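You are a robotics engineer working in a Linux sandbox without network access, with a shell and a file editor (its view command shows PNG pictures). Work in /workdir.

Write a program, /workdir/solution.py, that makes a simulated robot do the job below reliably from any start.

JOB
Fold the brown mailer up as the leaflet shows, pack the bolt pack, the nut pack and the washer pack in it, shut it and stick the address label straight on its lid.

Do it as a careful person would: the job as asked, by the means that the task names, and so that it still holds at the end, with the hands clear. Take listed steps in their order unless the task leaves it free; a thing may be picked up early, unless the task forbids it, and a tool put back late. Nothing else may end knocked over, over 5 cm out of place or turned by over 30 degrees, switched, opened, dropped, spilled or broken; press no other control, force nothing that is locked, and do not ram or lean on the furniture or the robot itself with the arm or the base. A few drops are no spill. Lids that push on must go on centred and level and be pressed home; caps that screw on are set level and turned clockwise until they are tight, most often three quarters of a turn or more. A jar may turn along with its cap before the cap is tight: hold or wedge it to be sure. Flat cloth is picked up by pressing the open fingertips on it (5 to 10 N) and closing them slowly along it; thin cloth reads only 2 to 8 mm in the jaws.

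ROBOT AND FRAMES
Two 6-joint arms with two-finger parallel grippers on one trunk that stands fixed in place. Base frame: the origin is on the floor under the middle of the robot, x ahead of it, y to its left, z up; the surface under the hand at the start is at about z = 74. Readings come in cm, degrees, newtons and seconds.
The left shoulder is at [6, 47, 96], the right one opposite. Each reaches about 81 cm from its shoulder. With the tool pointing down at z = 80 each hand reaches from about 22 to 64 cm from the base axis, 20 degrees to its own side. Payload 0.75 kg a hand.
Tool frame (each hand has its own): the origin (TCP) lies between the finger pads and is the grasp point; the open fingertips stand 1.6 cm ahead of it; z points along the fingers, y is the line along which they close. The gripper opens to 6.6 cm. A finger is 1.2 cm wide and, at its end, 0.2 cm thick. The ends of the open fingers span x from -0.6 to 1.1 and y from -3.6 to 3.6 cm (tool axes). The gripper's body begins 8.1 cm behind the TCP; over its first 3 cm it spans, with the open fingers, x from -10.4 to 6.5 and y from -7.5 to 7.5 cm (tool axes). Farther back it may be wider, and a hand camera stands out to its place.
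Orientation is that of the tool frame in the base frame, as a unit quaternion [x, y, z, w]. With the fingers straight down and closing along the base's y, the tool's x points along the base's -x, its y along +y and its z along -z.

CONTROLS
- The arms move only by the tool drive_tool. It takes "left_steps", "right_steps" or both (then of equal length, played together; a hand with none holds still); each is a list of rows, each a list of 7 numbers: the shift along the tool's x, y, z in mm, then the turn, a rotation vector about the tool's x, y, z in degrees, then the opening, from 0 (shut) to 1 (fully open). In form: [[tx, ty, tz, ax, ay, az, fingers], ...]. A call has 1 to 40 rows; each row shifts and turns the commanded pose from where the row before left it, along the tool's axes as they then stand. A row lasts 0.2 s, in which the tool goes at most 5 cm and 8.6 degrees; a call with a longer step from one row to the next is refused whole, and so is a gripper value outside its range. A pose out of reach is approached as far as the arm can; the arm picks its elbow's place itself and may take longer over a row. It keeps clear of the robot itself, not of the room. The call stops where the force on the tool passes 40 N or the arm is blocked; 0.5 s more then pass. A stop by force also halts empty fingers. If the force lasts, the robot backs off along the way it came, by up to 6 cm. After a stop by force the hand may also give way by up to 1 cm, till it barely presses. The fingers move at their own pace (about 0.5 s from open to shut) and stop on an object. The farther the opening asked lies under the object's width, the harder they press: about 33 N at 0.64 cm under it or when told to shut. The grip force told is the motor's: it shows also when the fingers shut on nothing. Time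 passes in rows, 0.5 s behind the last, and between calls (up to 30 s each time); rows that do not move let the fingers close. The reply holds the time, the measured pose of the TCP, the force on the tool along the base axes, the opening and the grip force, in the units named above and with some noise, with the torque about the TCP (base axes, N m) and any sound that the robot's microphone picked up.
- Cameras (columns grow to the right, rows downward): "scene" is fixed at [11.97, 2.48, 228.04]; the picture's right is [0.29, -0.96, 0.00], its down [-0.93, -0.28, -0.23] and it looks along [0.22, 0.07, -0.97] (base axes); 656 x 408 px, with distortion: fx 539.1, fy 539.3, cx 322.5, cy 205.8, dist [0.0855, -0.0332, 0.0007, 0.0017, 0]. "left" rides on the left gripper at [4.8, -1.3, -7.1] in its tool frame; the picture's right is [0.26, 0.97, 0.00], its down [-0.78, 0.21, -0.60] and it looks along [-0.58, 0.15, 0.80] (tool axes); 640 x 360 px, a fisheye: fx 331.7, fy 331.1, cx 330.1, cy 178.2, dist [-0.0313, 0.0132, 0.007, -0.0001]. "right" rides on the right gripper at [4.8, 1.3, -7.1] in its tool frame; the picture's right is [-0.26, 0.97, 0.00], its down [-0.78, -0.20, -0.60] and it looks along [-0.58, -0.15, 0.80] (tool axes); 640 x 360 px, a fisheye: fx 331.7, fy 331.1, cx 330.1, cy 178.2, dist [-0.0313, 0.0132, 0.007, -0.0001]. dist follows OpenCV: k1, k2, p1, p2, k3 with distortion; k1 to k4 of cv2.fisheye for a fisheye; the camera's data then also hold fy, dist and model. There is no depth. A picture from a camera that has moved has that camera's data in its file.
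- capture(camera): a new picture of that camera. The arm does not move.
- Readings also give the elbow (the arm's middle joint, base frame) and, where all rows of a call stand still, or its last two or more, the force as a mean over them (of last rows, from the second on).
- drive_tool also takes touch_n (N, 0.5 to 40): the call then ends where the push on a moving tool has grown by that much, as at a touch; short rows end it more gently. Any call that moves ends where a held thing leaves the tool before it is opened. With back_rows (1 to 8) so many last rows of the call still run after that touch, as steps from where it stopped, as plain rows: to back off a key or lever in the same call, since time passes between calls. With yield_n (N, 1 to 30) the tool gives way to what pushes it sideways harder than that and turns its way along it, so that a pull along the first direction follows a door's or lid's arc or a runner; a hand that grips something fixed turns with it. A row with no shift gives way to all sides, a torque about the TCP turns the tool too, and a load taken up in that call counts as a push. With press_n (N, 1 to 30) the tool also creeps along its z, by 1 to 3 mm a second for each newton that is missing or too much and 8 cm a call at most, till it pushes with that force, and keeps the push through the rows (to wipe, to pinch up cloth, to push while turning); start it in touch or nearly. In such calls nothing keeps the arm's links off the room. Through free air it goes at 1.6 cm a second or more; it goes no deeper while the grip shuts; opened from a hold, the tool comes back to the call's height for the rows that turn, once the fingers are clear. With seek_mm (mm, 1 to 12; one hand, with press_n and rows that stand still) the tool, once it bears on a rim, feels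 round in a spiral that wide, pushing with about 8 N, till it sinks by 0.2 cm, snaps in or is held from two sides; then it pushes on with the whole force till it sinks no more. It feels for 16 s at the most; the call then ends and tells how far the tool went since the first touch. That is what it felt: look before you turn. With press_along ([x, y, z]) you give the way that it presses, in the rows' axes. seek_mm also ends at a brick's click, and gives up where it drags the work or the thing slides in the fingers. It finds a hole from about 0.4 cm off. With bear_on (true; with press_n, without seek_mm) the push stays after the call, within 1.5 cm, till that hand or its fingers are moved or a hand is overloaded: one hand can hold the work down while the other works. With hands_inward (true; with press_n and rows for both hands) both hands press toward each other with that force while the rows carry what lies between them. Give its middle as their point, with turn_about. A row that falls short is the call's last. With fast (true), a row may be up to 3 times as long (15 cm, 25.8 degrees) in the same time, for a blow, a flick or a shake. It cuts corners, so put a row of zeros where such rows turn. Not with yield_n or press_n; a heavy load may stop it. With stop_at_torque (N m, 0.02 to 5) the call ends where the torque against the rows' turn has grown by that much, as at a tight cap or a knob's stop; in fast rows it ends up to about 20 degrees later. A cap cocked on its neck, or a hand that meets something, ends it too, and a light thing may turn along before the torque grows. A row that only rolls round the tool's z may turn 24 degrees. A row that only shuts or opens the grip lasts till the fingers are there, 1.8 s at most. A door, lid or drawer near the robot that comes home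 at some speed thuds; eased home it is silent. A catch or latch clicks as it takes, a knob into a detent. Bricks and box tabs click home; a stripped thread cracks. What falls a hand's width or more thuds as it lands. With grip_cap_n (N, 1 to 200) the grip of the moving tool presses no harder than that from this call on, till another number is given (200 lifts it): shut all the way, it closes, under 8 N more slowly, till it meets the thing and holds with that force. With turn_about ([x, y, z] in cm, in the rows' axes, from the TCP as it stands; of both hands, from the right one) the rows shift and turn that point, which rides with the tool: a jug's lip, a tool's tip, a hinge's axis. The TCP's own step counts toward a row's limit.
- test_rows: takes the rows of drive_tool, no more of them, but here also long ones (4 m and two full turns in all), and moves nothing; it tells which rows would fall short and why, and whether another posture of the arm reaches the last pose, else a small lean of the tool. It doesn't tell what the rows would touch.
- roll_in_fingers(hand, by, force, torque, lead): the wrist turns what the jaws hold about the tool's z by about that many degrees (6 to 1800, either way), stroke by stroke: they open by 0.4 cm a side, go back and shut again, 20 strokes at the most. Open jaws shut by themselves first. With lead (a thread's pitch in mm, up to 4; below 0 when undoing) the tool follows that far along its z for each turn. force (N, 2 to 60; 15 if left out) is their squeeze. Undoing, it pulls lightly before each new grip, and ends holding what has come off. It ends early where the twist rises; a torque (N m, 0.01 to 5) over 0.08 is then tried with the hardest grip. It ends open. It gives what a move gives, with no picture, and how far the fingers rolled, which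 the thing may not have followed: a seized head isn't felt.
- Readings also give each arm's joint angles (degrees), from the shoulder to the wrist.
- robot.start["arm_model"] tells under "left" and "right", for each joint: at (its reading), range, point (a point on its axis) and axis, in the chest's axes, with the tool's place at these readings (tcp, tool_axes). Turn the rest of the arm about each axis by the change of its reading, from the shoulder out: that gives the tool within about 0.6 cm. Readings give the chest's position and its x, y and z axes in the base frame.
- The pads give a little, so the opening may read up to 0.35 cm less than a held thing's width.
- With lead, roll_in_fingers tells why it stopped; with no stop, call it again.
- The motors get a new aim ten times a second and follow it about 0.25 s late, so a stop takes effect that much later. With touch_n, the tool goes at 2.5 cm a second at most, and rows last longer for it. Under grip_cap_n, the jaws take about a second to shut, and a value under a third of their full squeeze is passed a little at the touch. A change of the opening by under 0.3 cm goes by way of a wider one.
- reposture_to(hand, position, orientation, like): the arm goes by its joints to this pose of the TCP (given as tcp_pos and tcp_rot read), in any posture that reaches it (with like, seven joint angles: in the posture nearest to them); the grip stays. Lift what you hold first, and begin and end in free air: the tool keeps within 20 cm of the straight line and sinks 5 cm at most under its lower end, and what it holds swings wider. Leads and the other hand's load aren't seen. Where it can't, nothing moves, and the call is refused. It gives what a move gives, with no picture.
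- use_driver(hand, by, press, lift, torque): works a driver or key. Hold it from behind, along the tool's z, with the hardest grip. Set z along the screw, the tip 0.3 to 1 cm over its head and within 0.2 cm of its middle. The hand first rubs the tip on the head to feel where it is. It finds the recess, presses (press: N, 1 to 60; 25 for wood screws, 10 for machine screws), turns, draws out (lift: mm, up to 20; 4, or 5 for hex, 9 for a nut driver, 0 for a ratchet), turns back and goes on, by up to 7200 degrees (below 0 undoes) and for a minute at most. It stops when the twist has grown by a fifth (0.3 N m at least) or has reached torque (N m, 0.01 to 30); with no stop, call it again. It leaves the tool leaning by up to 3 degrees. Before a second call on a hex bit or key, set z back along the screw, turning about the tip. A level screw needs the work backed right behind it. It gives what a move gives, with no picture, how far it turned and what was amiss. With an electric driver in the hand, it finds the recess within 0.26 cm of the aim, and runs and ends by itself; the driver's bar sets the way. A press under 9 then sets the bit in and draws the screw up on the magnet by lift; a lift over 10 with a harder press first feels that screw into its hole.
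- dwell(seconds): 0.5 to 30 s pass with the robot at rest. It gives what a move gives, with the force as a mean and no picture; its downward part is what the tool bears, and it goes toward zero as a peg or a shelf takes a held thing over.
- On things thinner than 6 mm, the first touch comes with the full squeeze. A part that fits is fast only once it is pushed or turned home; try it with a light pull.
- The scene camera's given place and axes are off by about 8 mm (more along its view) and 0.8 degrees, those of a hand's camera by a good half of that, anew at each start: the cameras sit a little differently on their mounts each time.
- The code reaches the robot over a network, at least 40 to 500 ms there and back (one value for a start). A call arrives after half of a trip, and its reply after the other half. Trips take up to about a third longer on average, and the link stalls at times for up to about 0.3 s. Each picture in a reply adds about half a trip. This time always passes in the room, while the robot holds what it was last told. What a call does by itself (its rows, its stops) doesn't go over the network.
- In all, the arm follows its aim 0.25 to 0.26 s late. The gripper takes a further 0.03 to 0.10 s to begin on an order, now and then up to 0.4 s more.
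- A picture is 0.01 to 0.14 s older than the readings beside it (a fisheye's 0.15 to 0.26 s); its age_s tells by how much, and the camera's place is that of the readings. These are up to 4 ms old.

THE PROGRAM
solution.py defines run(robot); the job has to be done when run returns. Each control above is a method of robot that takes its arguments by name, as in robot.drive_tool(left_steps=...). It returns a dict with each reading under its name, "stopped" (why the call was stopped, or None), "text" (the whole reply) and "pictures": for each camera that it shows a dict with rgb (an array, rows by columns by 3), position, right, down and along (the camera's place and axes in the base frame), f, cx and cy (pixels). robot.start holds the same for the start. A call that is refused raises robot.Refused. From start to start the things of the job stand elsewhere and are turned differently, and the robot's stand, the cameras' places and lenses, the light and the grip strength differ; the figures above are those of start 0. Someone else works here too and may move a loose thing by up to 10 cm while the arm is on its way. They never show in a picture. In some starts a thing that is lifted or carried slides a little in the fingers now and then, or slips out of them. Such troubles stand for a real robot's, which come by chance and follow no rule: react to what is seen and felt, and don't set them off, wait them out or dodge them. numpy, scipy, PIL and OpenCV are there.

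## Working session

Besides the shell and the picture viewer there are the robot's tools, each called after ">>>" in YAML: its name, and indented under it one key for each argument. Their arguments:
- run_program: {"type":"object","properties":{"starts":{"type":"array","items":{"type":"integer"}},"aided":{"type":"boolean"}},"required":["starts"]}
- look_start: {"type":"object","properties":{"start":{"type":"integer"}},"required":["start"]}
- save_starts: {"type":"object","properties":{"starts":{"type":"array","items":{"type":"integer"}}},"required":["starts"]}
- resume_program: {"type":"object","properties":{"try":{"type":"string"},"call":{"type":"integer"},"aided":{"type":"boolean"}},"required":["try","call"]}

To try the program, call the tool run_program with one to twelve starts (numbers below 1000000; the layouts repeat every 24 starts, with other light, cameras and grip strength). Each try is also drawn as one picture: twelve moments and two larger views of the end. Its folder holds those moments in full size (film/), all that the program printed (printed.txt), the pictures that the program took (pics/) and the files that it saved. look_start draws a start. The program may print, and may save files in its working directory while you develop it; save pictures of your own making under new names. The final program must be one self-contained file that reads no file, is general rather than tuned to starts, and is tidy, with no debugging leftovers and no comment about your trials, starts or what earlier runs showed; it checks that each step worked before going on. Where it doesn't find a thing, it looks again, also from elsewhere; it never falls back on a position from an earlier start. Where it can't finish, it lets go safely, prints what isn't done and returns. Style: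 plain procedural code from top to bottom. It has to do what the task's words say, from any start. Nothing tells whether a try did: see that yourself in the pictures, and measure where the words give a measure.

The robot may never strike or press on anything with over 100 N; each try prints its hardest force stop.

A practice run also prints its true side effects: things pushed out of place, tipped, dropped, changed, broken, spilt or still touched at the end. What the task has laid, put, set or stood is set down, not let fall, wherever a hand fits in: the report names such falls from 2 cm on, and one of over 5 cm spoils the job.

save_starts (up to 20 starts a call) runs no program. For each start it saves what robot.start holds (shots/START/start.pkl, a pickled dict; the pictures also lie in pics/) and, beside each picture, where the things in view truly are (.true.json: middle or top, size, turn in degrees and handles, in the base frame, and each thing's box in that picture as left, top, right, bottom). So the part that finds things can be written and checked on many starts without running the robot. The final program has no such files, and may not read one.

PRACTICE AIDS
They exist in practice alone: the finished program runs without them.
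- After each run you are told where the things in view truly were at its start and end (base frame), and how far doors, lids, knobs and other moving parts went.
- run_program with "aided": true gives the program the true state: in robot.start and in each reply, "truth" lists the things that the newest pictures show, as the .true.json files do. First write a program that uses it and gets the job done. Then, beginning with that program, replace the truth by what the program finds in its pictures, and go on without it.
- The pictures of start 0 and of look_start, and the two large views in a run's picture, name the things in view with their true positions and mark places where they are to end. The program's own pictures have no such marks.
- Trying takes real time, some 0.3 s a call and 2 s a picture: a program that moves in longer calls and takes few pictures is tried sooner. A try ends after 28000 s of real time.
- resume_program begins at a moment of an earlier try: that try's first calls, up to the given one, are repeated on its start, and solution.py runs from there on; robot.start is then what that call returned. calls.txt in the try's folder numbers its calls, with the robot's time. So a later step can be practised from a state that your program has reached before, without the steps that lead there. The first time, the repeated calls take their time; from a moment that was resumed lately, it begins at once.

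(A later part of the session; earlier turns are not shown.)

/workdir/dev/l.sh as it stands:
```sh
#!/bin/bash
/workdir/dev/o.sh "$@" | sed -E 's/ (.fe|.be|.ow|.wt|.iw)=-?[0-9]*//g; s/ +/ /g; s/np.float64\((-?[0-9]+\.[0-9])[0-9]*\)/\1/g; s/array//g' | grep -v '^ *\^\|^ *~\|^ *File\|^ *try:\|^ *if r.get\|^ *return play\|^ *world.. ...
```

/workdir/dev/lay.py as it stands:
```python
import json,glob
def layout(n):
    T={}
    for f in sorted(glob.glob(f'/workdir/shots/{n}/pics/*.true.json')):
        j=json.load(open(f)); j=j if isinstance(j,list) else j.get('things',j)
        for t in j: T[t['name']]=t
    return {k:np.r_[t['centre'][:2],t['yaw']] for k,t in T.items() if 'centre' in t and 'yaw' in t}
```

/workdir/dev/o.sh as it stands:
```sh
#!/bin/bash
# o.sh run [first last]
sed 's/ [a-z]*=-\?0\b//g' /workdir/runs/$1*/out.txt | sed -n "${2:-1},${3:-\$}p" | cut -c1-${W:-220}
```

```bash
cd /workdir; cat dev/aided.py dev/devlib.py dev/common.py dev/off.py dev/dry.py
```

```text
# ---- truth in place of vision
def mark(what): check(what.replace(' ', '_'))
def find_blank(scene):
    place, area = search_blank(scene, np.arange(0, 360, 6.)); say('blank', place, area, true_place()); return place
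def calibrated(): world['frame'] = world['place'] - true_place(); world['frame'][2] = wrap(world['frame'][2]); say('frame', world['frame'])
def shot(cam, tag):
    p = look(cam); world['robot'].log[-1]['tag'] = tag; return p
def inspect(hand, goals=(), loose=False):
    s = SIGN[hand]
    flat = world['angles']['back'] < 20
    look_from(hand, in_base((s * 10, -1, 31) if flat else (s * 16, -8, 25)), in_base((0, 3, 0) if flat else (s * 3, 1, 3)))
    world['robot'].log[-1]['tag'] = 'inspect'; world['robot'].log[-1]['goals'] = list(goals); prior = dict(world['angles']); A = true_angles()
    for cam in (OTHER[hand], 'scene'):
        shot(cam, 'beside'); A.update(true_angles())
    sync(); world['angles'].update(A); world['place'][2] = wrap(world['place'][2] + 90) - 90
    say('   seen', world['place'], {k: (round(A[k]) if k in A else '?') for k in goals})
def line_up(hand, poses):
    approach(hand, poses)
    if not any(map(holds, HANDS)):
        old = world['place']; shot(hand, 'line'); sync()
        if np.hypot(*(world['place'] - old)[:2]) > 0.35: say('MOVED', old, world['place']); raise Moved()
        world['place'] = old
def expect(**k): world['angles'].update(k)
def watch_lid():
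    look_from('left',in_base((-21,3,25)),in_base((0,0,5))); world['robot'].log[-1]['tag'] = 'inspect'; sync()
def find_label():
    L = world.get('label', np.array([44., -37, -90, 81.5]))
    look_from('right', np.array([L[0] - 6, L[1], 106.]), L[[0, 1, 3]]); world['robot'].log[-1]['tag'] = 'label'
    if not thing('address label'): look('scene')
    l = thing('address label'); mark_label(np.r_[seen_place(l), l['centre'][2] + world['table'] - 74])
def check_label_place(): shot('right', 'label close')
def label_taken():
    shot('right', 'label held'); say(thing('address label')); return True
def check_label_in_hand(): shot('left', 'label over'); shot('right', 'label over'); label_on_lid()
def label_is_on(): inspect('left'); label_on_lid(); return True
def find_packs():
    look_from('left', np.array([42, 24, 112.]), np.array([46, 24, 74.])); world['robot'].log[-1]['tag'] = 'packs'; true_packs(); look('scene'); true_packs()
def find_pack(name):
    shot('left', 'pack'); true_packs()
    if not thing(name): look('scene'); true_packs()
def check_pack_place(name):
    old = world['packs'][name]; shot('left', 'pack close'); true_packs()
    if np.hypot(*(world['packs'][name] - old)[:2]) > 0.35: say('MOVED', name, old, world['packs'][name]); raise Moved()
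def is_packed(name):
    look_from('left', in_base((-6, -6, 24)), in_base((0, 0, 2))); world['robot'].log[-1]['tag'] = 'packed'; sync(); true_packs(); packs_in_box()
    return np.all(np.abs((np.r_[world['packs'][name][:2], 0] - in_base((0, 0, 0))) @ mailer_pose()[0])[:2] < [7, 5])
def main(robot): job(robot)
# ================================================================ development only
import pickle, sys, time, os, traceback
np.set_printoptions(precision=2, suppress=True, linewidth=200)
OUT = open('out.txt', 'w', buffering=1) if 'runs' in os.getcwd() else sys.stdout
def say(*a): print(*a, file=OUT)
class Proxy:
    def __init__(s, robot, n=0):
        s.robot = robot; s.start = robot.start; s.Refused = robot.Refused; s.n = n
        s.log = [dict(name='start', k={}, r=robot.start, n=n)]; s.truth = robot.start.get('truth')
    def __getattr__(s, name):
        def f(**k):
            r = getattr(s.robot, name)(**k); s.n += 1
            s.log.append(dict(name=name, k=k, r=r, n=s.n, aim={h: arms[h].get('aim') for h in arms}, cal={h: (arms[h]['offsets'], arms[h]['mount']) for h in arms},
                              world={a: b for a, b in world.items() if a not in ('robot', 'reply')}))
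            if r.get('truth'): s.truth = r['truth']
            extra = [l for l in r['text'].split('\n') if 'out of reach' in l or not l.startswith(('clock', 'left', 'right', 'chest', 'taken', 'stops so far'))]
            if extra: say('   >>', s.n, extra)
            if r.get('stopped') and 'left the tool' not in r['text'] and not world.get('tolerate'): world['reply'] = r; note('STOP', *HANDS)
            return r
        return f
def check(name):
    pickle.dump((world['robot'].n, arms, {k: v for k, v in world.items() if k != 'robot'}), open(name + '.ck', 'wb'))
    say('CHECK', name, 'call', world['robot'].n, 't', world['reply']['clock'])
def thing(n):
    for t in world['robot'].truth or []:
        if t['name'] == n: return t
LONG = {'front': 'front wall', 'back': 'back wall', 'lid': 'lid', 'flap': 'tuck flap'}
for _s in HANDS: LONG.update({_s + ' ' + a: _s + ' ' + b for a, b in (('front ear', 'front ear'), ('back ear', 'back ear'), ('wing', 'lid wing'), ('outer', 'outer wall'), ('top', 'wall top'), ('inner', 'inner wall'))})
def true_angles(truth=None):
    T = {t['name']: t for t in truth or world['robot'].truth or []}
    return {k: T['brown mailer ' + v]['now'] for k, v in LONG.items() if 'now' in T.get('brown mailer ' + v, {})}
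def angles():
    A = true_angles()
    return ' '.join(''.join(w[0] for w in LONG[k].split()) + '=%.0f' % A[k] for k in LONG if k in A)
def true_place(truth=None):
    T = {t['name']: t for t in truth or world['robot'].truth or []}
    t = T['brown mailer']; x = np.array([t['centre'][0], t['centre'][1], t['yaw']], float)
    if t['tilt'] > 1: return x
    rows = [(np.array(T[n]['pivot'][:2]), np.array(v)) for n, v in (('brown mailer front wall', (0, -5.15)), ('brown mailer back wall', (0, 5.15)),
            ('brown mailer left outer wall', (-8.58, 0)), ('brown mailer right outer wall', (8.58, 0))) if n in T and 'pivot' in T[n]]
    return robust_fit(lambda y: np.concatenate([spin(y[2] * EZ)[:2, :2] @ v + y[:2] - p for p, v in rows] + [(y - x) * [1, 1, .1]]), x, [1, 1, 1], [.2, .2])
def near(h):
    if world.get('place') is None: return ''
    c, r = arm_balls(h, joints(h), finger_gap(h)); n = 2 * len(FINGER_BALLS)
    d = min((float((v - r)[n:].min()), k) for k, v in panel_distances(c, {**world['angles'], **true_angles()}).items())
    return ' BODY %s %.1f' % d[::-1] if d[0] < 0.6 else ''
def note(tag, *hands):
    t = thing('brown mailer')
    s = ' '.join('%s lag%s F%s g%.2f%s' % (h[0], lag(h).round(1), np.round(world['reply'][h + '_ft_force']).astype(int), finger_gap(h), near(h)) for h in hands)
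    say(world['robot'].n, 't%.0f' % world['reply']['clock'], tag, s, '|', (t['centre'], t['yaw'], t['tilt']) if t else '', angles())
def run(robot):
    if RESUME:
        n, a, w = pickle.load(open('/workdir/runs/' + RESUME + '.ck', 'rb'))
        px = Proxy(robot, n); arms.update(a); world.update(w); world['robot'] = px
    else:
        px = Proxy(robot)
    try: main(px)
    except Exception as e: say('FAILED', repr(e), traceback.format_exc() if not isinstance(e, GiveUp) else '')
    finally: pickle.dump(px.log, open('log.pkl', 'wb')); say('END cpu %.0f' % time.process_time())
RESUME = None
DOWN = frame(-EZ, EY)
def mp(x, y, z):
    R, p = mailer_pose(); return R @ np.array([x, y, z], float) + p
def camto(h, eye, target, up):
    s = 1 if h == 'right' else -1
    Rc = Rotation.from_matrix(np.column_stack([[-.26*s,.97,0],[-.78,-.2*s,-.6],[-.58,-.15*s,.8]])).as_matrix()
    R = frame(np.array(target, float) - eye, np.array(up, float)) @ Rc.T
    return (np.array(eye) - R @ [4.8, 1.3 * s, -7.1], R, None, np.zeros(3))
def sync():
    if not thing('brown mailer'): return
    """shift the calibrated place by how far the truth moved; take the true angles"""
    t = true_place()
    world['place'] = t + world['frame']
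    world['angles'].update(true_angles())
def report(h, poses, tag='', angles=None):
    """least room of the body along the poses"""
    qs = fit_postures(h, poses)
    if not qs: say(tag, h, 'UNREACHABLE'); return
    route = plan(h, poses[1:], start=(qs[0], poses[0][2] / FULL_GAP, NO_PUSH))
    r = min((*room(h, q, o * FULL_GAP, False, angles), k) for k, (q, o, _) in enumerate(route))
    Q = np.array([q for q, _, _ in route])
    say(tag, h, 'room %.1f %s at %d/%d' % (*r, len(route)), Q.min(0).round(), Q.max(0).round())
DRY = False
_approach = approach
def approach(hand, poses):
    try: _approach(hand, poses)
    except Setback:
        for k, p in enumerate(poses):
            say('  pose', k, [(q.round().astype(int), room(hand, q, p[2] or 0)) for q in postures(hand, *p[:2])])
            if k > 3: break
        say('  fit', fit_postures(hand, poses)); raise
def watch(hand, eye, tgt):
    for up in ((0, 0, -1), (1, 0, 0), (-1, 0, 0), (0, 1, 0), (0, -1, 0)):
        try:
            _approach(hand, [camto(hand, mp(*eye), mp(*tgt), mailer_pose()[0] @ np.array(up, float))[:2] + (FULL_GAP, NO_PUSH)]); return look(hand)
        except Setback: pass
    say('no view')
def seen_place(t):
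    """a true place in the calibrated frame"""
    c = t.get('centre'); return np.array([c[0], c[1], t['yaw']]) + world['frame']
def true_packs():
    world.setdefault('packs', {}).update({n: seen_place(thing(n)) for n in PACKS if thing(n)})
def packs_in_box():
    if not thing('brown mailer'): return
    t = true_place()
    say('   packs', [(n[0], (spin(-t[2] * EZ) @ (np.array(thing(n)['centre']) - [t[0], t[1], 74])).round(1), wrap(thing(n)['yaw'] - t[2] - 90, 180), thing(n)['tilt']) for n in PACKS if thing(n)])
def watch_base(hand, eye, tgt):
    for up in ((0, 0, -1), (1, 0, 0), (-1, 0, 0), (0, 1, 0), (0, -1, 0), (0, 0, 1)):
        try:
            _approach(hand, [camto(hand, np.array(eye, float), np.array(tgt, float), np.array(up, float))[:2] + (FULL_GAP, NO_PUSH)]); return look(hand)
        except (GiveUp, FloatingPointError): pass
    say('no view')
def label_on_lid():
    if not thing('brown mailer'): return
    t, l = true_place(), thing('address label')
    if l: say('   label', (spin(-t[2] * EZ) @ (np.array(l['centre']) - [t[0], t[1], 74])).round(1), {k: v for k, v in l.items() if k not in ('name', 'centre', 'box')})
# offline: load the library with a saved start
import pickle, glob, sys, numpy as np
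src=''.join(open(f).read() for f in sorted(glob.glob('/workdir/src/[0-9]*.py')))+open('/workdir/dev/devlib.py').read()
exec(compile(src,'lib','exec'),globals())
class Fake:
    def __init__(s,start): s.start=start; s.Refused=Exception
    def reposture_to(s,**k): return dict(s.start,stopped=None,text='')
def load_start(n): set_up_arms(Fake(pickle.load(open(f'/workdir/shots/{n}/start.pkl','rb'))))
def load_ck(name):
    n,a,w=pickle.load(open('/workdir/runs/'+name+'.ck','rb')); arms.update(a); world.update(w)
def show(im,name='m'): cv2.imwrite(f'/workdir/v/{name}.png',np.ascontiguousarray(im[:,:,::-1]))
def load_log(run): return pickle.load(open(f'/workdir/runs/{run}/log.pkl','rb'))
def pics_of(log,cal=False):
    out=[]; last=log[0]['r']
    for l in log:
        if l['name']=='capture':
            c=l['k']['camera']; p=dict(l['r']['pictures'][c],camera=c,n=l['n'],truth=l['r'].get('truth'),cal=l['cal'],world=l['world'],reply=last)
            if c in HANDS:
                world['reply']=last; p['q']=read_joints(c)
            out.append(p)
        elif l['name']!='test_rows': last=l['r']
    return out
# kinematic dry run of the whole job on layouts: dry.py n1 n2 ...
import sys, inspect as I
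exec(open('/workdir/dev/off.py').read()); exec(open('/workdir/dev/lay.py').read())
PAN='-p' in sys.argv
def play(routes,**o):
    for h,route in routes.items():
        worst={}
        for q,op,_ in route[::2]+route[-1:]:
            c,r=arm_balls(h,q,op*FULL_GAP); oc,orr=arm_balls(OTHER[h],arms[OTHER[h]]['aim'],arms[OTHER[h]]['opening']*FULL_GAP)
            d=panel_distances(c) if PAN else {}
            for v in d.values(): v[TIP_BALLS]=99
            d.update({k.upper():v for k,v in obstacle_distances(c).items()})
            d['OTHER']=np.min(np.linalg.norm(c[:,None]-oc,axis=2)-orr,axis=1)
            for n,pl in world['packs'].items():
                if pl[1]>30 and 'pack' not in world['what']: d['PACK']=np.minimum(d.get('PACK',99),np.linalg.norm(np.maximum(np.abs((c-[pl[0],pl[1],75])@spin(pl[2]*EZ))-np.array(PACKS[n])/2,0),axis=1))
            for n,v in d.items(): worst[n]=min(worst.get(n,99),np.min(v-r))
        who=[f.function for f in I.stack()[1:5] if f.function not in('reposture','move','<module>','main')]
        bad=' '.join('%s %.1f'%(n,v) for n,v in sorted(worst.items(),key=lambda t:t[1]) if v<(2.7 if n=='TRUNK' else 1.0 if n.isupper() else 0.0))
        if 'label' in world['what'] and bad.startswith('FEEDER'): bad=''
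        if bad: print('  ',world['what'],h[0],who[0],bad)
        world['rows']=world.get('rows',0)+len(route)+3
        arms[h].update(aim=route[-1][0],opening=route[-1][1],push=route[-1][2])
def reposture(h,q):
    play({h:[(arms[h]['aim']+k*(q-arms[h]['aim']),arms[h]['opening'],NO_PUSH) for k in np.linspace(0,1,8)]})
def nothing(*a,**k): pass
settle=wait=note=check=look=mark=check_pack_place=find_pack=check_label_place=check_label_in_hand=check_hold=nothing
def say(*a):
    if a[0] in ('NOT DONE','SETBACK','SETBACK in check','stroke','first place','pitch'): print('  ',*a)
def finger_gap(h): return 5.0 if 'lift' in world['what'] else 3.0 if 'pack' in world['what'] else arms[h]['opening']*FULL_GAP+0.3
def holds(h): return arms[h]['held'] is not None
def joints(h): return arms[h].get('aim')
def lag(h): return np.zeros(3)
def expect(**k): world['angles'].update(k)
line_up=approach
def inspect(hand,goals=(),loose=False):
    s=SIGN[hand]; flat=world['angles']['back']<20
    look_from(hand,in_base((s*10,-1,31) if flat else (s*16,-8,25)),in_base((0,3,0) if flat else (s*3,1,3)))
def watch_lid(): look_from('left',in_base((-21,3,25)),in_base((0,0,5)))
def find_label(): L=world['label']; look_from('right',np.array([L[0]-6,L[1],106.]),L[[0,1,3]])
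label_taken=label_is_on=lambda:True
def is_packed(name): look_from('left',in_base((-6,-6,24)),in_base((0,0,2))); return world['packs'][name][1]<20
_mp=move_pack
def move_pack(name,poses):
    _mp(name,poses); p,R=poses[-1][:2]; world['packs'][name]=np.r_[(p+R@fingertip())[:2],np.degrees(np.arctan2(R[0,1],-R[1,1]))]
_dp=drag_pack
def drag_pack(name):
    print('   drag',name); _dp(name); world['packs'][name][:2]-=11*unit(world['packs'][name][:2]-[42,38])
_rep=repeat
def repeat(what,*a): world['what']=what; return _rep(what,*a)
for n in [int(a) for a in sys.argv[1:] if a.isdigit()]:
    world['what']=''; rp=reposture; reposture=nothing; load_start(n); reposture=rp; L=layout(n); t=time.time()
    for h in HANDS: arms[h]['aim']=read_joints(h)
    joints_=joints
    world.update(what='',angles=dict.fromkeys(CREASES,0.0),set=set(),place=L['brown mailer'],packs={k:L[k] for k in PACKS})
    mark_leaflet(leaflet_foot([dict(world['robot'].start['pictures']['scene'],camera='scene')])); mark_label(np.r_[L['address label'],81.5])
    world['table edge']=min(29.0, outline_at(world['place'])[:, 0].min())
    print('START',n,'leaflet %.0f feeder %.0f'%(world['leaflet'][0][0],feeder_edge()),L['brown mailer'],'views',[len(calibration_views(h,in_base((0,4,0)))) for h in HANDS])
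    try:
        for h in HANDS: go_home(h)
        clear_table()
        if '-c' in sys.argv: continue
        fold_tray(); pack_mailer(); shut_mailer(); label_mailer()
    except Exception as e: print('   FAILED',world['what'],repr(e),'' if isinstance(e,(GiveUp,Setback)) else traceback.format_exc())
    print('   time %.0f cpu %.0f'%(world['rows']*.2,time.time()-t),flush=True)
```

```bash
cd /workdir; for s in 5 9; do echo "=== $s"; dev/l.sh 068_start$s | cut -c1-230 | tail -60; done
```

```text
=== 5
CHECK find_the_things call 45 t 50.5
50 t58 gripped l lag[-0.1 0. 0.1] F[-6 2 6] g3.10 | ([44.5, -6.4, 74.1], 84.0, 0)
53 t64 over l lag[ 0.1 0.1 -0. ] F[-6 2 2] g3.10 | ([44.5, -6.4, 74.1], 84.0, 0)
54 t65 down l lag[0.1 0.1 0.1] F[ 0 -1 6] g3.10 | ([44.5, -6.4, 74.1], 84.0, 0)
57 t71 DONE lay the washer pack aside | ([44.5, -6.4, 74.1], 84.0, 0)
CHECK lay_the_washer_pack_aside call 57 t 70.6
64 t80 gripped l lag[-0.1 0.1 -0.2] F[1 1 5] g4.30 | ([44.5, -6.4, 74.1], 84.0, 0)
68 t87 over l lag[ 0. -0. 0.] F[ 0 -1 -5] g4.30 | ([44.5, -6.4, 74.1], 84.0, 0)
69 t89 down l lag[0.2 0.1 0.4] F[ 1 -1 3] g4.30 | ([44.5, -6.4, 74.1], 84.0, 0)
72 t94 DONE lay the nut pack aside | ([44.5, -6.4, 74.1], 84.0, 0)
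CHECK lay_the_nut_pack_aside call 72 t 93.7
78 t102 gripped l lag[-0. -0. 0.1] F[1 0 4] g3.72 | ([44.5, -6.4, 74.1], 84.0, 0)
82 t108 over l lag[ 0.1 -0.1 0. ] F[-2 -1 -5] g3.72 | ([44.5, -6.4, 74.1], 84.0, 0)
83 t110 down l lag[ 0. -0. 0.1] F[0 1 7] g3.72 | ([44.5, -6.4, 74.1], 84.0, 0)
86 t116 DONE lay the bolt pack aside | ([44.5, -6.4, 74.1], 84.0, 0)
CHECK lay_the_bolt_pack_aside call 86 t 115.7
first place [ 40.5 -0.1 -85. ]
stroke 12 19 [30.11 4.93 76.14] [ 51.8 -16.73 76.14]
93 t127 on l lag[-0.1 0.4 -0.2] F[-1 3 15] g0.00 r lag[-0.2 -0.3 -0.2] F[ 0 -1 14] g0.00 | ([44.5, -6.4, 74.2], 84.0, 0)
94 t133 slid l lag[-0.2 -0.2 -0.1] F[-14 12 8] g0.00 r lag[-0.9 0.6 -0.1] F[ 0 -9 10] g0.00 | ([39.5, 0.0, 74.2], 18.0, 0)
 seen [40.05 0.63 17.68] {}
NOT DONE slide the blank to its place
stroke 11 13 [26.35 12.83 76. ] [52.41 -3.31 76.14]
109 t152 on l lag[-0.2 0.3 -0.2] F[ 0 1 11] g0.00 r lag[-0.3 -0.3 -0.1] F[-8 -9 14] g0.00 | ([39.5, 0.0, 74.2], 17.0, 0)
110 t157 slid l lag[ 0.5 0.6 -0.2] F[-14 9 7] g0.00 r lag[-1. 0.6 -0.1] F[7 2 4] g0.00 | ([40.2, -1.4, 74.2], -60.0, 0)
 seen [ 40.71 -0.87 -59.5 ] {}
NOT DONE slide the blank to its place
stroke 5 5 [32.42 13.27 76. ] [ 49.31 -15.04 76. ]
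125 t175 on l lag[-0.2 0.3 -0.2] F[ 0 -2 13] g0.00 r lag[-0.2 -0.2 -0.2] F[ 2 0 11] g0.00 | ([40.2, -1.5, 74.2], -60.0, 0)
126 t178 slid l lag[ 0.8 1. -0.2] F[-8 5 7] g0.00 r lag[-0.7 0.3 -0.2] F[9 4 3] g0.00 | ([39.9, -0.3, 74.2], -84.0, 0)
 seen [ 40.47 0.35 -83.27] {}
135 t187 DONE slide the blank to its place | ([39.9, -0.3, 74.2], -84.0, 0)
CHECK slide_the_blank_to_its_place call 135 t 186.8
146 t201 closed r lag[-0.3 -0.2 -0. ] F[ -8 -10 24] g5.47 | ([39.8, -0.2, 74.1], -84.0, 0)
147 t206 pinched r lag[ 0.2 -0. -0.3] F[-4 -1 16] g4.32 | ([40.1, 0.1, 74.1], -84.0, 0) fw=10
 >> 148 ['stopped in row 2 (right hand): the force on the tool passed its limit at 40 N (the readings are from after the stop); the commanded pose is now the measured one']
148 t206 STOP l lag[-0.1 0. 0.1] F[ 2 -2 1] g6.55 r lag[ 0.3 0.1 -6.9] F[2 1 1] g5.52 | ([40.3, 0.2, 74.2], -84.0, 0) fw=10
SETBACK lift the front wall stopped in row 2 (right hand): the force on the tool passed its limit at 40 N (the readings are from after the stop); the commanded pose is now the measured one
 seen [ 41.07 0.91 -83.18] {'front': 10}
NOT DONE lift the front wall
163 t224 closed r lag[-0.3 -0. -0. ] F[-8 -9 24] g5.52 | ([40.4, 0.3, 74.1], -84.0, 0) fw=10
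SETBACK lift the front wall the right hand cannot reach [36.2 -3.5 77.5]
 seen [ 41.25 1.01 -82.59] {'front': 10}
NOT DONE lift the front wall
 pose 0 [(([ 53, 34, 91, 16, 42, -56]), (4.6, 'front')), (([ 53, 34, 91, -164, -42, 124]), (4.6, 'front'))]
 pose 1 [(([ 53, 40, 91, 19, 35, -59]), (0.0, 'table')), (([ 53, 40, 91, -161, -35, 121]), (0.0, 'table'))]
 pose 2 []
 fit []
SETBACK lift the front wall the right hand finds no way to [34.1 -3.8 81.7]
 seen [ 41.25 1.01 -82.59] {'front': 10}
NOT DONE lift the front wall
 pose 0 [(([ 53, 34, 91, 16, 42, -56]), (4.6, 'front')), (([ 53, 34, 91, -164, -42, 124]), (4.6, 'front'))]
 pose 1 [(([ 53, 40, 91, 19, 35, -59]), (0.0, 'table')), (([ 53, 40, 91, -161, -35, 121]), (0.0, 'table'))]
 pose 2 []
 fit []
SETBACK lift the front wall the right hand finds no way to [34.1 -3.8 81.7]
 seen [ 41.25 1.01 -82.59] {'front': 10}
NOT DONE lift the front wall
FAILED GiveUp('lift the front wall') 
END cpu 11
=== 9
leaflet (([63.92, -2.13, 74.01]), 8.0)
88 t101 DONE find the things | ([35.3, -9.4, 74.1], -79.0, 0)
CHECK find_the_things call 88 t 100.8
93 t110 gripped l lag[-0.2 0.1 -0.1] F[-4 1 4] g3.10 | ([35.3, -9.4, 74.1], -79.0, 0)
96 t114 over l lag[-0. -0. 0.] F[-2 0 -5] g3.10 | ([35.3, -9.4, 74.1], -79.0, 0)
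97 t116 down l lag[-0. 0.1 0. ] F[ 1 -1 3] g3.10 | ([35.3, -9.4, 74.1], -79.0, 0)
100 t121 DONE lay the washer pack aside | ([35.3, -9.4, 74.1], -79.0, 0)
CHECK lay_the_washer_pack_aside call 100 t 120.6
107 t130 gripped l lag[-0.1 0. -0.2] F[ 2 -3 6] g4.31 | ([35.3, -9.4, 74.1], -79.0, 0)
110 t136 over l lag[ 0.1 0.1 -0.1] F[ 9 0 -5] g4.31 | ([35.3, -9.4, 74.1], -79.0, 0)
111 t137 down l lag[-0.2 -0. -0.3] F[-4 1 2] g4.31 | ([35.3, -9.4, 74.1], -79.0, 0)
114 t142 DONE lay the nut pack aside | ([35.3, -9.4, 74.1], -79.0, 0)
CHECK lay_the_nut_pack_aside call 114 t 142.2
121 t151 gripped l lag[-0. 0.2 -0.1] F[-6 4 4] g3.72 | ([35.3, -9.4, 74.1], -79.0, 0)
124 t156 over l lag[ 0. 0. -0.1] F[ 8 -2 -5] g3.72 | ([35.3, -9.4, 74.1], -79.0, 0)
125 t158 down l lag[-0.2 0.1 -0.1] F[ 1 -1 2] g3.72 | ([35.3, -9.4, 74.1], -79.0, 0)
128 t163 DONE lay the bolt pack aside | ([35.3, -9.4, 74.1], -79.0, 0)
CHECK lay_the_bolt_pack_aside call 128 t 163.1
first place [ 37.36 -0.9 -75. ]
stroke 6 6 [32.33 6.59 76.01] [ 38.13 -25.8 76.01]
135 t174 on l lag[-0.3 0.3 -0.2] F[ 0 2 13] g0.00 r lag[-0.4 -0.1 -0.2] F[-1 -2 12] g0.00 | ([35.3, -9.4, 74.1], -79.0, 0)
136 t178 slid l lag[ 0.3 0.7 -0.3] F[ 3 -9 2] g0.00 r lag[ 0.3 -0.2 -0.1] F[-7 -8 8] g0.00 | ([37.9, -1.3, 74.2], -75.0, 0)
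 seen [ 37.66 -1.49 -75.95] {}
145 t187 DONE slide the blank to its place | ([37.9, -1.3, 74.2], -75.0, 0)
CHECK slide_the_blank_to_its_place call 145 t 186.7
153 t198 closed r lag[-0.6 -0.2 0.1] F[ -8 -10 25] g5.68 | ([37.7, -1.3, 74.1], -75.0, 0)
154 t202 pinched r lag[-0.1 -0. -0.2] F[-3 0 15] g4.55 | ([37.9, -1.1, 74.1], -76.0, 0) fw=11
 >> 155 ['stopped in row 2 (right hand): the force on the tool passed its limit at 40 N (the readings are from after the stop); the commanded pose is now the measured one']
155 t203 STOP l lag[-0.1 0. 0.1] F[-1 0 -1] g6.60 r lag[ 0.1 0.2 -6.7] F[7 6 0] g5.63 | ([38.1, -0.9, 74.2], -76.0, 0) fw=11
SETBACK lift the front wall stopped in row 2 (right hand): the force on the tool passed its limit at 40 N (the readings are from after the stop); the commanded pose is now the measured one
 seen [ 37.96 -1.01 -76.74] {'front': 11}
NOT DONE lift the front wall
172 t222 closed r lag[-0.4 -0.3 0.1] F[-11 -13 24] g5.52 | ([38.0, -0.8, 74.2], -76.0, 0) fw=11
173 t227 pinched r lag[-0.4 -0.1 -0.1] F[-3 -2 17] g4.66 | ([38.3, -0.5, 74.1], -76.0, 0) fw=56
 seen [ 38.46 -0.4 -76.75] {'front': 28}
181 t235 DONE lift the front wall | ([38.7, -0.2, 74.2], -76.0, 0) fw=28
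CHECK lift_the_front_wall call 181 t 234.6
189 t248 gripped r lag[-0.3 0.2 0. ] F[-2 0 -5] g0.22 | ([38.4, 0.0, 74.2], -76.0, 1) fw=49 bw=1
190 t251 seat r lag[-0.7 0.1 -0.3] F[-7 -2 7] g0.22 | ([38.4, -0.1, 74.1], -77.0, 0) fw=82
192 t258 set r lag[-0.4 0.1 -0.1] F[-9 -4 10] g0.18 | ([38.6, 0.1, 74.1], -76.0, 0) fw=132
 seen [ 38.46 -0.19 -76.81] {'front': 82}
199 t266 DONE raise the front wall | ([38.7, 0.0, 74.1], -76.0, 0) fw=82
CHECK raise_the_front_wall call 199 t 265.9
201 t272 tipped r lag[-0. -0. -0.2] F[2 1 4] g0.18 | ([38.9, 2.1, 77.4], -76.0, 6) fw=30
203 t276 astride l lag[ 0. -0.1 0.1] F[-7 4 5] g0.00 r lag[-0.1 -0.1 -0.2] F[2 0 3] g0.18 | ([38.9, 2.0, 77.4], -76.0, 6) fw=30 bw=-1 l=-1
SETBACK raise the back wall the left hand has no hold on the back wall
 seen [ 38.56 1.79 -76.9 ] {'back': -1}
NOT DONE raise the back wall
212 t288 tipped r lag[-0.2 -0.2 -0.4] F[1 0 2] g0.18 | ([38.8, 2.0, 77.2], -76.0, 6) fw=30
214 t292 astride l lag[ 0.1 -0. -0. ] F[-7 1 4] g0.00 r lag[-0.2 -0.2 -0.4] F[0 0 2] g0.18 | ([38.7, 1.9, 77.2], -76.0, 6) fw=30 bw=-1 l=-1
SETBACK raise the back wall the left hand has no hold on the back wall
 seen [ 38.46 1.79 -75.9 ] {'back': -1}
NOT DONE raise the back wall
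223 t305 tipped r lag[-0.2 -0.2 -0.4] F[-1 -1 1] g0.18 | ([38.7, 2.0, 77.1], -75.0, 5) fw=30
225 t309 astride l lag[ 0.1 -0. 0.1] F[-6 3 4] g0.00 r lag[-0.2 -0.2 -0.4] F[ 0 -2 0] g0.18 | ([38.7, 2.0, 77.1], -75.0, 5) fw=30 bw=-1 l=-1
SETBACK raise the back wall the left hand has no hold on the back wall
 seen [ 38.46 1.79 -75.9 ] {'back': -1}
NOT DONE raise the back wall
FAILED GiveUp('raise the back wall') 
END cpu 13
```

```bash
cd /workdir; dev/l.sh 068_start3 | cut -c1-170 | grep -v "^ *seen" | tail -48; echo; dev/l.sh 068_start0 | cut -c1-200 | tail -25
```

```text
394 t640 down l lag[ 0.1 -0.1 0. ] F[-3 5 2] g4.31 | ([41.7, 1.5, 74.1], -91.0, 0) fw=89 bw=90 rlw=-1
 packs [('b', ([-3.2, 0.8, 1.3]), -1.9, 0), ('n', ([2.8, 0.2, 1.2]), -0.9, 0), ('w', ([-41.7, -5.2, 0.9]), 24.0, 0)]
399 t648 DONE pack the nut pack | ([41.7, 1.3, 74.1], -90.0, 0) fw=89 bw=90 rlw=-1
CHECK pack_the_nut_pack call 399 t 647.7
407 t659 gripped l lag[ 0. -0. -0.] F[-4 2 2] g3.12 | ([41.7, 1.3, 74.1], -90.0, 0) 
414 t669 over l lag[ 0.1 -0. -0. ] F[-2 4 -3] g3.12 | ([41.7, 1.3, 74.1], -90.0, 0) fw=89 bw=90
415 t671 down l lag[ 0. 0.1 -0. ] F[ 1 -1 3] g3.12 | ([41.7, 1.3, 74.1], -90.0, 0) fw=89 bw=90
 packs [('b', ([-3.2, 0.8, 1.3]), -1.9, 0), ('n', ([2.8, 0.2, 1.2]), -0.9, 0), ('w', ([-2.9, 0.3, 3.2]), 0.0, 0)]
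420 t678 DONE pack the washer pack | ([41.7, 1.3, 74.1], -90.0, 0) fw=89 bw=90 rlw=-1
CHECK pack_the_washer_pack call 420 t 678.5
429 t691 holding r lag[0.2 0.2 0.1] F[ 4 4 13] g0.25 | ([42.0, 1.4, 74.1], -89.0, 0) fw=89 bw=90 rlw=-1
433 t703 flap l lag[-0.1 -0. 0. ] F[-7 4 8] g0.19 r lag[0.1 0.2 0.1] F[ 4 3 12] g0.25 | ([42.0, 1.4, 74.1], -90.0, 0) fw=89 l=3 tf=110 llw=-13
442 t718 DONE bend the flap | ([42.0, 1.4, 74.1], -90.0, 0) fw=89 bw=89 l=2 llw=-1 rlw=-1
CHECK bend_the_flap call 442 t 717.7
447 t734 turned l lag[-0.1 -0.4 -0.1] F[-3 9 2] g0.19 r lag[0.1 0.1 0.1] F[ 2 1 14] g0.25 | ([42.1, 1.2, 74.2], -91.0, 0) fw=89 l=2 tf=63 llw=109
456 t750 DONE bend the left wing | ([42.1, 1.2, 74.1], -91.0, 0) fw=88 bw=85 l=1 llw=62 rlw=-1
CHECK bend_the_left_wing call 456 t 750.5
462 t766 wing l lag[ 0. -0. 0.2] F[-4 5 3] g0.93 | ([42.2, 1.1, 74.1], -91.0, 0) fw=88 tf=63 llw=166
469 t774 DONE turn the left wing in | ([42.1, 1.1, 74.1], -91.0, 0) fw=88 bw=85 llw=96 rlw=-1
CHECK turn_the_left_wing_in call 469 t 773.5
477 t787 holding l lag[ 0. -0.1 0.2] F[-5 4 17] g0.25 | ([42.4, 0.9, 74.1], -91.0, 0) fw=88 bw=85 llw=96
482 t803 turned r lag[ 0.1 -0. -0.2] F[ -4 -12 1] g0.19 l lag[ 0.1 -0.1 0.2] F[-3 3 16] g0.25 | ([42.5, 0.9, 74.2], -91.0, 0) fw=88 l=1 tf=63 rlw=109
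491 t819 DONE bend the right wing | ([42.5, 0.9, 74.1], -91.0, 0) fw=88 bw=85 l=1 llw=96 rlw=63
CHECK bend_the_right_wing call 491 t 819.4
496 t835 wing r lag[ 0.1 -0.1 0.2] F[-7 -8 3] g0.87 | ([42.6, 1.0, 74.1], -90.0, 0) fw=88 l=-2 tf=63 rlw=167
504 t844 DONE turn the right wing in | ([42.7, 0.9, 74.1], -90.0, 0) fw=88 bw=85 l=-1 llw=96 rlw=96
CHECK turn_the_right_wing_in call 504 t 844.4
509 t856 lid r lag[0.4 0. 1. ] F[7 4 4] g3.02 l lag[ 0.2 -0.1 0.2] F[-1 1 14] g0.27 | ([42.7, 0.9, 74.1], -90.0, 0) fw=88 l=30 tf=110 llw=96 rlw=96
 >> 510 ['stopped in row 3 (right hand): the held thing left the tool; the commanded pose is now the measured one']
515 t867 entered r lag[-0.3 0.3 0. ] F[1 2 5] g3.10 | ([42.1, 1.0, 74.1], -94.0, 0) fw=85 bw=92 l=72 tf=122 llw=96 rlw=96
516 t869 home r lag[ 1.4 -0. 1.4] F[-3 -8 22] g5.68 | ([41.4, 0.7, 74.1], -96.0, 0) fw=84 bw=92 l=80 tf=95 llw=96 rlw=96
NOT DONE shut the lid
 >> 535 ['stopped in row 4 (left hand): the force on the tool passed its limit at 42 N (the readings are from after the stop); the commanded pose is now the measured one'
535 t894 STOP l lag[ 0.5 -0.8 1.7] F[ 6 -4 1] g0.21 r lag[-0. -0.1 0.1] F[ 0 -2 0] g6.55 | ([41.3, -4.3, 74.1], -93.0, 0) fw=85 bw=92 l=85 tf=93 llw=96 rlw=96
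SETBACK shut the lid stopped in row 4 (left hand): the force on the tool passed its limit at 42 N (the readings are from after the stop); the commanded pose is now the me
541 t898 DONE shut the lid | ([41.2, -4.3, 74.1], -93.0, 0) fw=85 bw=92 l=85 tf=93 llw=96 rlw=96
CHECK shut_the_lid call 541 t 898.0
pitch 60
556 t918 label up r lag[-0.1 0.1 0.1] F[-2 0 -5] g0.02 | ([41.1, -4.2, 74.1], -93.0, 0) fw=85 bw=92 l=85 tf=93 llw=96 rlw=96
{'name': 'address label', 'centre': [29.3, -34.7, 89.3], 'size': [5.6, 7.6, 0.0], 'yaw': -115.0, 'tilt': 63, 'foot_top_z': [86.0, 92.7]}
558 t920 DONE take the label | ([41.1, -4.2, 74.1], -93.0, 0) fw=85 bw=92 l=85 tf=93 llw=96
CHECK take_the_label call 558 t 919.7
 label [-0.5 -1.1 8.6] {'size': [5.6, 7.6, 0.0], 'yaw': -93.0, 'tilt': 34, 'foot_top_z': [80.5, 84.7]}
573 t939 laid r lag[ 0.1 -0. 0.2] F[-2 -9 6] g0.02 | ([42.6, -5.2, 74.1], -100.0, 0) fw=85 bw=91 l=90 tf=90 llw=96 rlw=96
581 t959 out l lag[ 0. 0.2 -0. ] F[ 1 0 10] g0.00 r lag[-0. 0.1 -0.1] F[ 3 8 -6] g1.22 | ([42.6, -5.2, 74.1], -100.0, 0) fw=85 bw=92 l=91 tf=88 llw=96 rlw=96
592 t985 DONE lay the label on the lid | fw=84 bw=91 l=92 tf=88 llw=96 rlw=96
CHECK lay_the_label_on_the_lid call 592 t 985.4
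END cpu 22

shares [0.71 0.98 0.92 0.87 0.84 0.95 0.96 0.99 0.93 0.89] ['l', 'l', 'l', 'l', 'l', 'r', 'r', 'r', 'r', 'r'] [([-0.11, 0.04, -0.24, -0.65, 3.79, 1.41]), ([-0.4 , -0.17, 0.21, 1.24, 1.95, 1.07])]
frame [-0.73 0.33 -0.02]
leaflet (([75.87, -4.48, 74. ]), -3.0)
45 t64 DONE find the things | ([46.0, -15.7, 74.1], -14.0, 0)
CHECK find_the_things call 45 t 63.6
52 t75 gripped l lag[-0.2 0. -0.3] F[-12 6 3] g4.29 | ([46.0, -15.7, 74.1], -14.0, 0)
56 t83 over l lag[-0.1 -0. -0. ] F[ 2 0 -5] g4.29 | ([46.0, -15.7, 74.1], -14.0, 0)
57 t85 down l lag[0.1 0. 0.1] F[-1 -1 3] g4.29 | ([46.0, -15.7, 74.1], -14.0, 0)
60 t91 DONE lay the nut pack aside | ([46.0, -15.7, 74.1], -14.0, 0)
CHECK lay_the_nut_pack_aside call 60 t 90.8
66 t102 gripped l lag[ 0. -0. -0.1] F[0 1 3] g3.12 | ([46.0, -15.7, 74.1], -14.0, 0)
68 t106 over l lag[-0. 0.1 0.1] F[-11 1 3] g3.12 | ([46.0, -15.7, 74.1], -14.0, 0)
69 t108 down l lag[0. 0.1 0.1] F[-1 0 2] g3.12 | ([46.0, -15.7, 74.1], -14.0, 0)
72 t113 DONE lay the washer pack aside | ([46.0, -15.7, 74.1], -14.0, 0)
CHECK lay_the_washer_pack_aside call 72 t 113.0
78 t127 dragged l lag[-1. 0.2 -1.5] F[ 6 -4 -6] g1.44 | ([46.0, -15.7, 74.1], -14.0, 0)
NOT DONE lay the bolt pack aside
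87 t143 dragged l lag[-1. 0. -1.5] F[ 7 -4 -5] g1.44 | ([46.0, -15.7, 74.1], -14.0, 0)
NOT DONE lay the bolt pack aside
97 t160 dragged l lag[-1. 0.2 -1.5] F[ 6 -5 -5] g1.44 | ([46.0, -15.7, 74.1], -14.0, 0)
NOT DONE lay the bolt pack aside
106 t176 dragged l lag[-1. 0.1 -1.5] F[ 6 -5 -6] g1.44 | ([46.0, -15.7, 74.1], -14.0, 0)
NOT DONE lay the bolt pack aside
FAILED GiveUp('lay the bolt pack aside') 
END cpu 11
```

```bash
cd /workdir; ls runs/068_start3 | head -50 | tr '\n' ' '; ls runs/068_start3/film runs/068_start9/film; ls runs/068_start9/pics | tail -12; grep -h "tipped\|astride\| lid r\|entered\| home r\|laid" runs/06[0-8]*/out.txt | sed -E 's/ [a-z]*=-?0\b//g; s/ (.fe|.be|.ow|.wt|.iw)=-?[0-9]*//g; s/ +/ /g' | cut -c1-190 | tail -32
```

```text
bend_the_flap.ck bend_the_left_wing.ck bend_the_right_wing.ck calls.txt film film.png find_the_things.ck lay_the_bolt_pack_aside.ck lay_the_label_on_the_lid.ck lay_the_nut_pack_aside.ck lay_the_washer_pack_aside.ck lift_the_front_wall.ck log.pkl move_the_mailer.ck out.txt pack_the_bolt_pack.ck pack_the_nut_pack.ck pack_the_washer_pack.ck pics printed.txt raise_the_back_wall.ck raise_the_front_wall.ck raise_the_left_wall.ck raise_the_right_wall.ck roll_the_left_wall_in.ck roll_the_right_wall_in.ck shut_the_lid.ck slide_the_blank_to_its_place.ck solution.py square_the_front_wall.ck take_the_label.ck turn_the_left_back_ear_in.ck turn_the_left_front_ear_in.ck turn_the_left_wing_in.ck turn_the_right_back_ear_in.ck turn_the_right_front_ear_in.ck turn_the_right_wing_in.ck runs/068_start3/film:
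00_0s.png
01_45s.png
02_109s.png
03_167s.png
04_245s.png
05_397s.png
06_457s.png
07_572s.png
08_649s.png
09_774s.png
10_946s.png
11_989s.png

runs/068_start9/film:
00_0s.png
01_21s.png
02_51s.png
03_65s.png
04_90s.png
05_107s.png
06_142s.png
07_181s.png
08_210s.png
09_248s.png
10_300s.png
11_317s.png
251_left.json
251_left.png
254_right.json
254_right.png
255_scene.json
255_scene.png
263_left.json
263_left.png
266_right.json
266_right.png
267_scene.json
267_scene.png
309 t623 lid r lag[ 0.4 0. -0.1] F[10 8 0] g3.78 l lag[ 0.2 -0. -0.1] F[-1 1 13] g0.24 | ([42.6, 1.6, 74.1], -89.0, 0) fw=88 bw=87 l=8 tf=90 llw=98 rlw=99
310 t624 lid r lag[ 0.6 -0.1 0.3] F[10 7 1] g3.83 l lag[ 0.2 -0. -0.1] F[ 1 1 14] g0.24 | ([42.6, 1.6, 74.1], -89.0, 0) fw=88 bw=92 l=13 tf=100 llw=98 rlw=99
311 t625 lid r lag[ 0.7 -0. 0.8] F[8 6 2] g3.43 l lag[ 0.2 -0. -0.1] F[-1 3 12] g0.24 | ([42.6, 1.6, 74.1], -89.0, 0) fw=88 bw=92 l=20 tf=103 llw=98 rlw=99
312 t626 lid r lag[0.6 0. 0.9] F[7 3 4] g3.08 l lag[ 0.2 -0. -0.1] F[-1 1 14] g0.24 | ([42.6, 1.6, 74.1], -89.0, 0) fw=88 bw=92 l=27 tf=109 llw=98 rlw=99
315 t632 lid r lag[0.1 0.2 0.5] F[5 4 2] g3.08 | ([42.7, 1.7, 74.1], -90.0, 0) fw=86 bw=92 l=41 tf=109 llw=98 rlw=99
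316 t632 lid r lag[-0.1 0.3 0.2] F[5 6 0] g3.08 | ([42.9, 1.8, 74.1], -90.0, 0) fw=86 l=53 tf=108 llw=98 rlw=99
317 t634 lid r lag[-0.1 0.4 0.2] F[2 3 1] g3.10 | ([42.9, 1.9, 74.1], -89.0, 0) fw=86 l=61 tf=106 llw=98 rlw=99
318 t634 lid r lag[-0. 0.4 -0.1] F[0 2 3] g3.10 | ([43.2, 1.9, 74.1], -88.0, 0) fw=86 l=68 tf=102 llw=98 rlw=99
319 t635 lid r lag[-0.1 0.3 -0.2] F[0 2 5] g3.08 | ([43.2, 1.9, 74.1], -88.0, 0) fw=86 l=74 tf=99 llw=98 rlw=99
CHECK entered call 320 t 635.4
321 t636 home r lag[ 0.4 0.1 -0.3] F[-3 -3 1] g5.05 | ([43.1, 1.8, 74.1], -88.0, 0) fw=85 l=78 tf=96 llw=98 rlw=99
322 t638 home r lag[-0.1 -0.1 -0.9] F[-6 -5 6] g5.78 | ([43.1, 1.8, 74.1], -88.0, 0) fw=85 l=91 tf=88 llw=98 rlw=99
323 t638 home r lag[ 0.1 -0.1 -0. ] F[-8 -9 15] g5.75 | ([43.2, 1.9, 74.1], -88.0, 0) fw=85 l=91 tf=88 llw=98 rlw=99
324 t639 home r lag[ 0.4 -0. 0.1] F[-6 -8 21] g5.78 | ([43.2, 2.0, 74.1], -88.0, 0) fw=85 l=93 tf=86 llw=98 rlw=99
343 t669 astride r lag[ 0. -0.1 0. ] F[-5 -3 4] g2.59 | ([43.2, 2.0, 74.1], -88.0, 0) fw=85 bw=89 l=93 tf=86
CHECK laid call 366 t 701.1
161 t238 tipped r lag[-0. 0. -0.1] F[3 2 4] g0.21 | ([33.7, 0.7, 79.3], -67.0, 14) fw=50
163 t242 astride l lag[-0.2 -0.3 0.2] F[-4 2 3] g0.27 r lag[ 0. -0.1 -0.2] F[2 1 0] g0.23 | ([33.9, 0.5, 78.6], -68.0, 11) fw=48 bw=24 l=1 llw=1
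509 t856 lid r lag[0.4 0. 1. ] F[7 4 4] g3.02 l lag[ 0.2 -0.1 0.2] F[-1 1 14] g0.27 | ([42.7, 0.9, 74.1], -90.0, 0) fw=88 l=30 tf=110 llw=96 rlw=96
515 t867 entered r lag[-0.3 0.3 0. ] F[1 2 5] g3.10 | ([42.1, 1.0, 74.1], -94.0, 0) fw=85 bw=92 l=72 tf=122 llw=96 rlw=96
516 t869 home r lag[ 1.4 -0. 1.4] F[-3 -8 22] g5.68 | ([41.4, 0.7, 74.1], -96.0, 0) fw=84 bw=92 l=80 tf=95 llw=96 rlw=96
573 t939 laid r lag[ 0.1 -0. 0.2] F[-2 -9 6] g0.02 | ([42.6, -5.2, 74.1], -100.0, 0) fw=85 bw=91 l=90 tf=90 llw=96 rlw=96
201 t272 tipped r lag[-0. -0. -0.2] F[2 1 4] g0.18 | ([38.9, 2.1, 77.4], -76.0, 6) fw=30
203 t276 astride l lag[ 0. -0.1 0.1] F[-7 4 5] g0.00 r lag[-0.1 -0.1 -0.2] F[2 0 3] g0.18 | ([38.9, 2.0, 77.4], -76.0, 6) fw=30 bw=-1 l=-1
212 t288 tipped r lag[-0.2 -0.2 -0.4] F[1 0 2] g0.18 | ([38.8, 2.0, 77.2], -76.0, 6) fw=30
214 t292 astride l lag[ 0.1 -0. -0. ] F[-7 1 4] g0.00 r lag[-0.2 -0.2 -0.4] F[0 0 2] g0.18 | ([38.7, 1.9, 77.2], -76.0, 6) fw=30 bw=-1 l=-1
223 t305 tipped r lag[-0.2 -0.2 -0.4] F[-1 -1 1] g0.18 | ([38.7, 2.0, 77.1], -75.0, 5) fw=30
225 t309 astride l lag[ 0.1 -0. 0.1] F[-6 3 4] g0.00 r lag[-0.2 -0.2 -0.4] F[ 0 -2 0] g0.18 | ([38.7, 2.0, 77.1], -75.0, 5) fw=30 bw=-1 l=-1
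```

```bash
cd /workdir; python3 dev/mont.py 2 1 f runs/068_start9/pics/251_left.png runs/068_start9/pics/254_right.png runs/068_start9/pics/255_scene.png runs/068_start9/film/10_300s.png; cat dev/mont.py | head -20
```

```text
import sys, cv2, numpy as np, glob, os
def mont(files,out,cols=2,scale=1.0,flip=False):
    ims=[]
    for f in files:
        im=cv2.imread(f)
        if flip and 'scene' not in f: im=im[::-1,::-1].copy()
        im=cv2.resize(im,(int(640*scale),int(im.shape[0]*640*scale/im.shape[1])),interpolation=cv2.INTER_AREA if scale<1 else cv2.INTER_CUBIC)
        cv2.putText(im,os.path.basename(f)[:-4],(3,14),0,0.5,(0,255,255),1)
        ims.append(im)
    H=max(i.shape[0] for i in ims)
    ims=[np.pad(i,((0,H-i.shape[0]),(0,0),(0,0))) for i in ims]
    while len(ims)%cols: ims.append(ims[0]*0)
    cv2.imwrite(out,np.vstack([np.hstack(ims[i:i+cols]) for i in range(0,len(ims),cols)]))
if __name__=='__main__':
    mont(sys.argv[4:],'/workdir/v/m.png',int(sys.argv[1]),float(sys.argv[2]),sys.argv[3]=='f')
```

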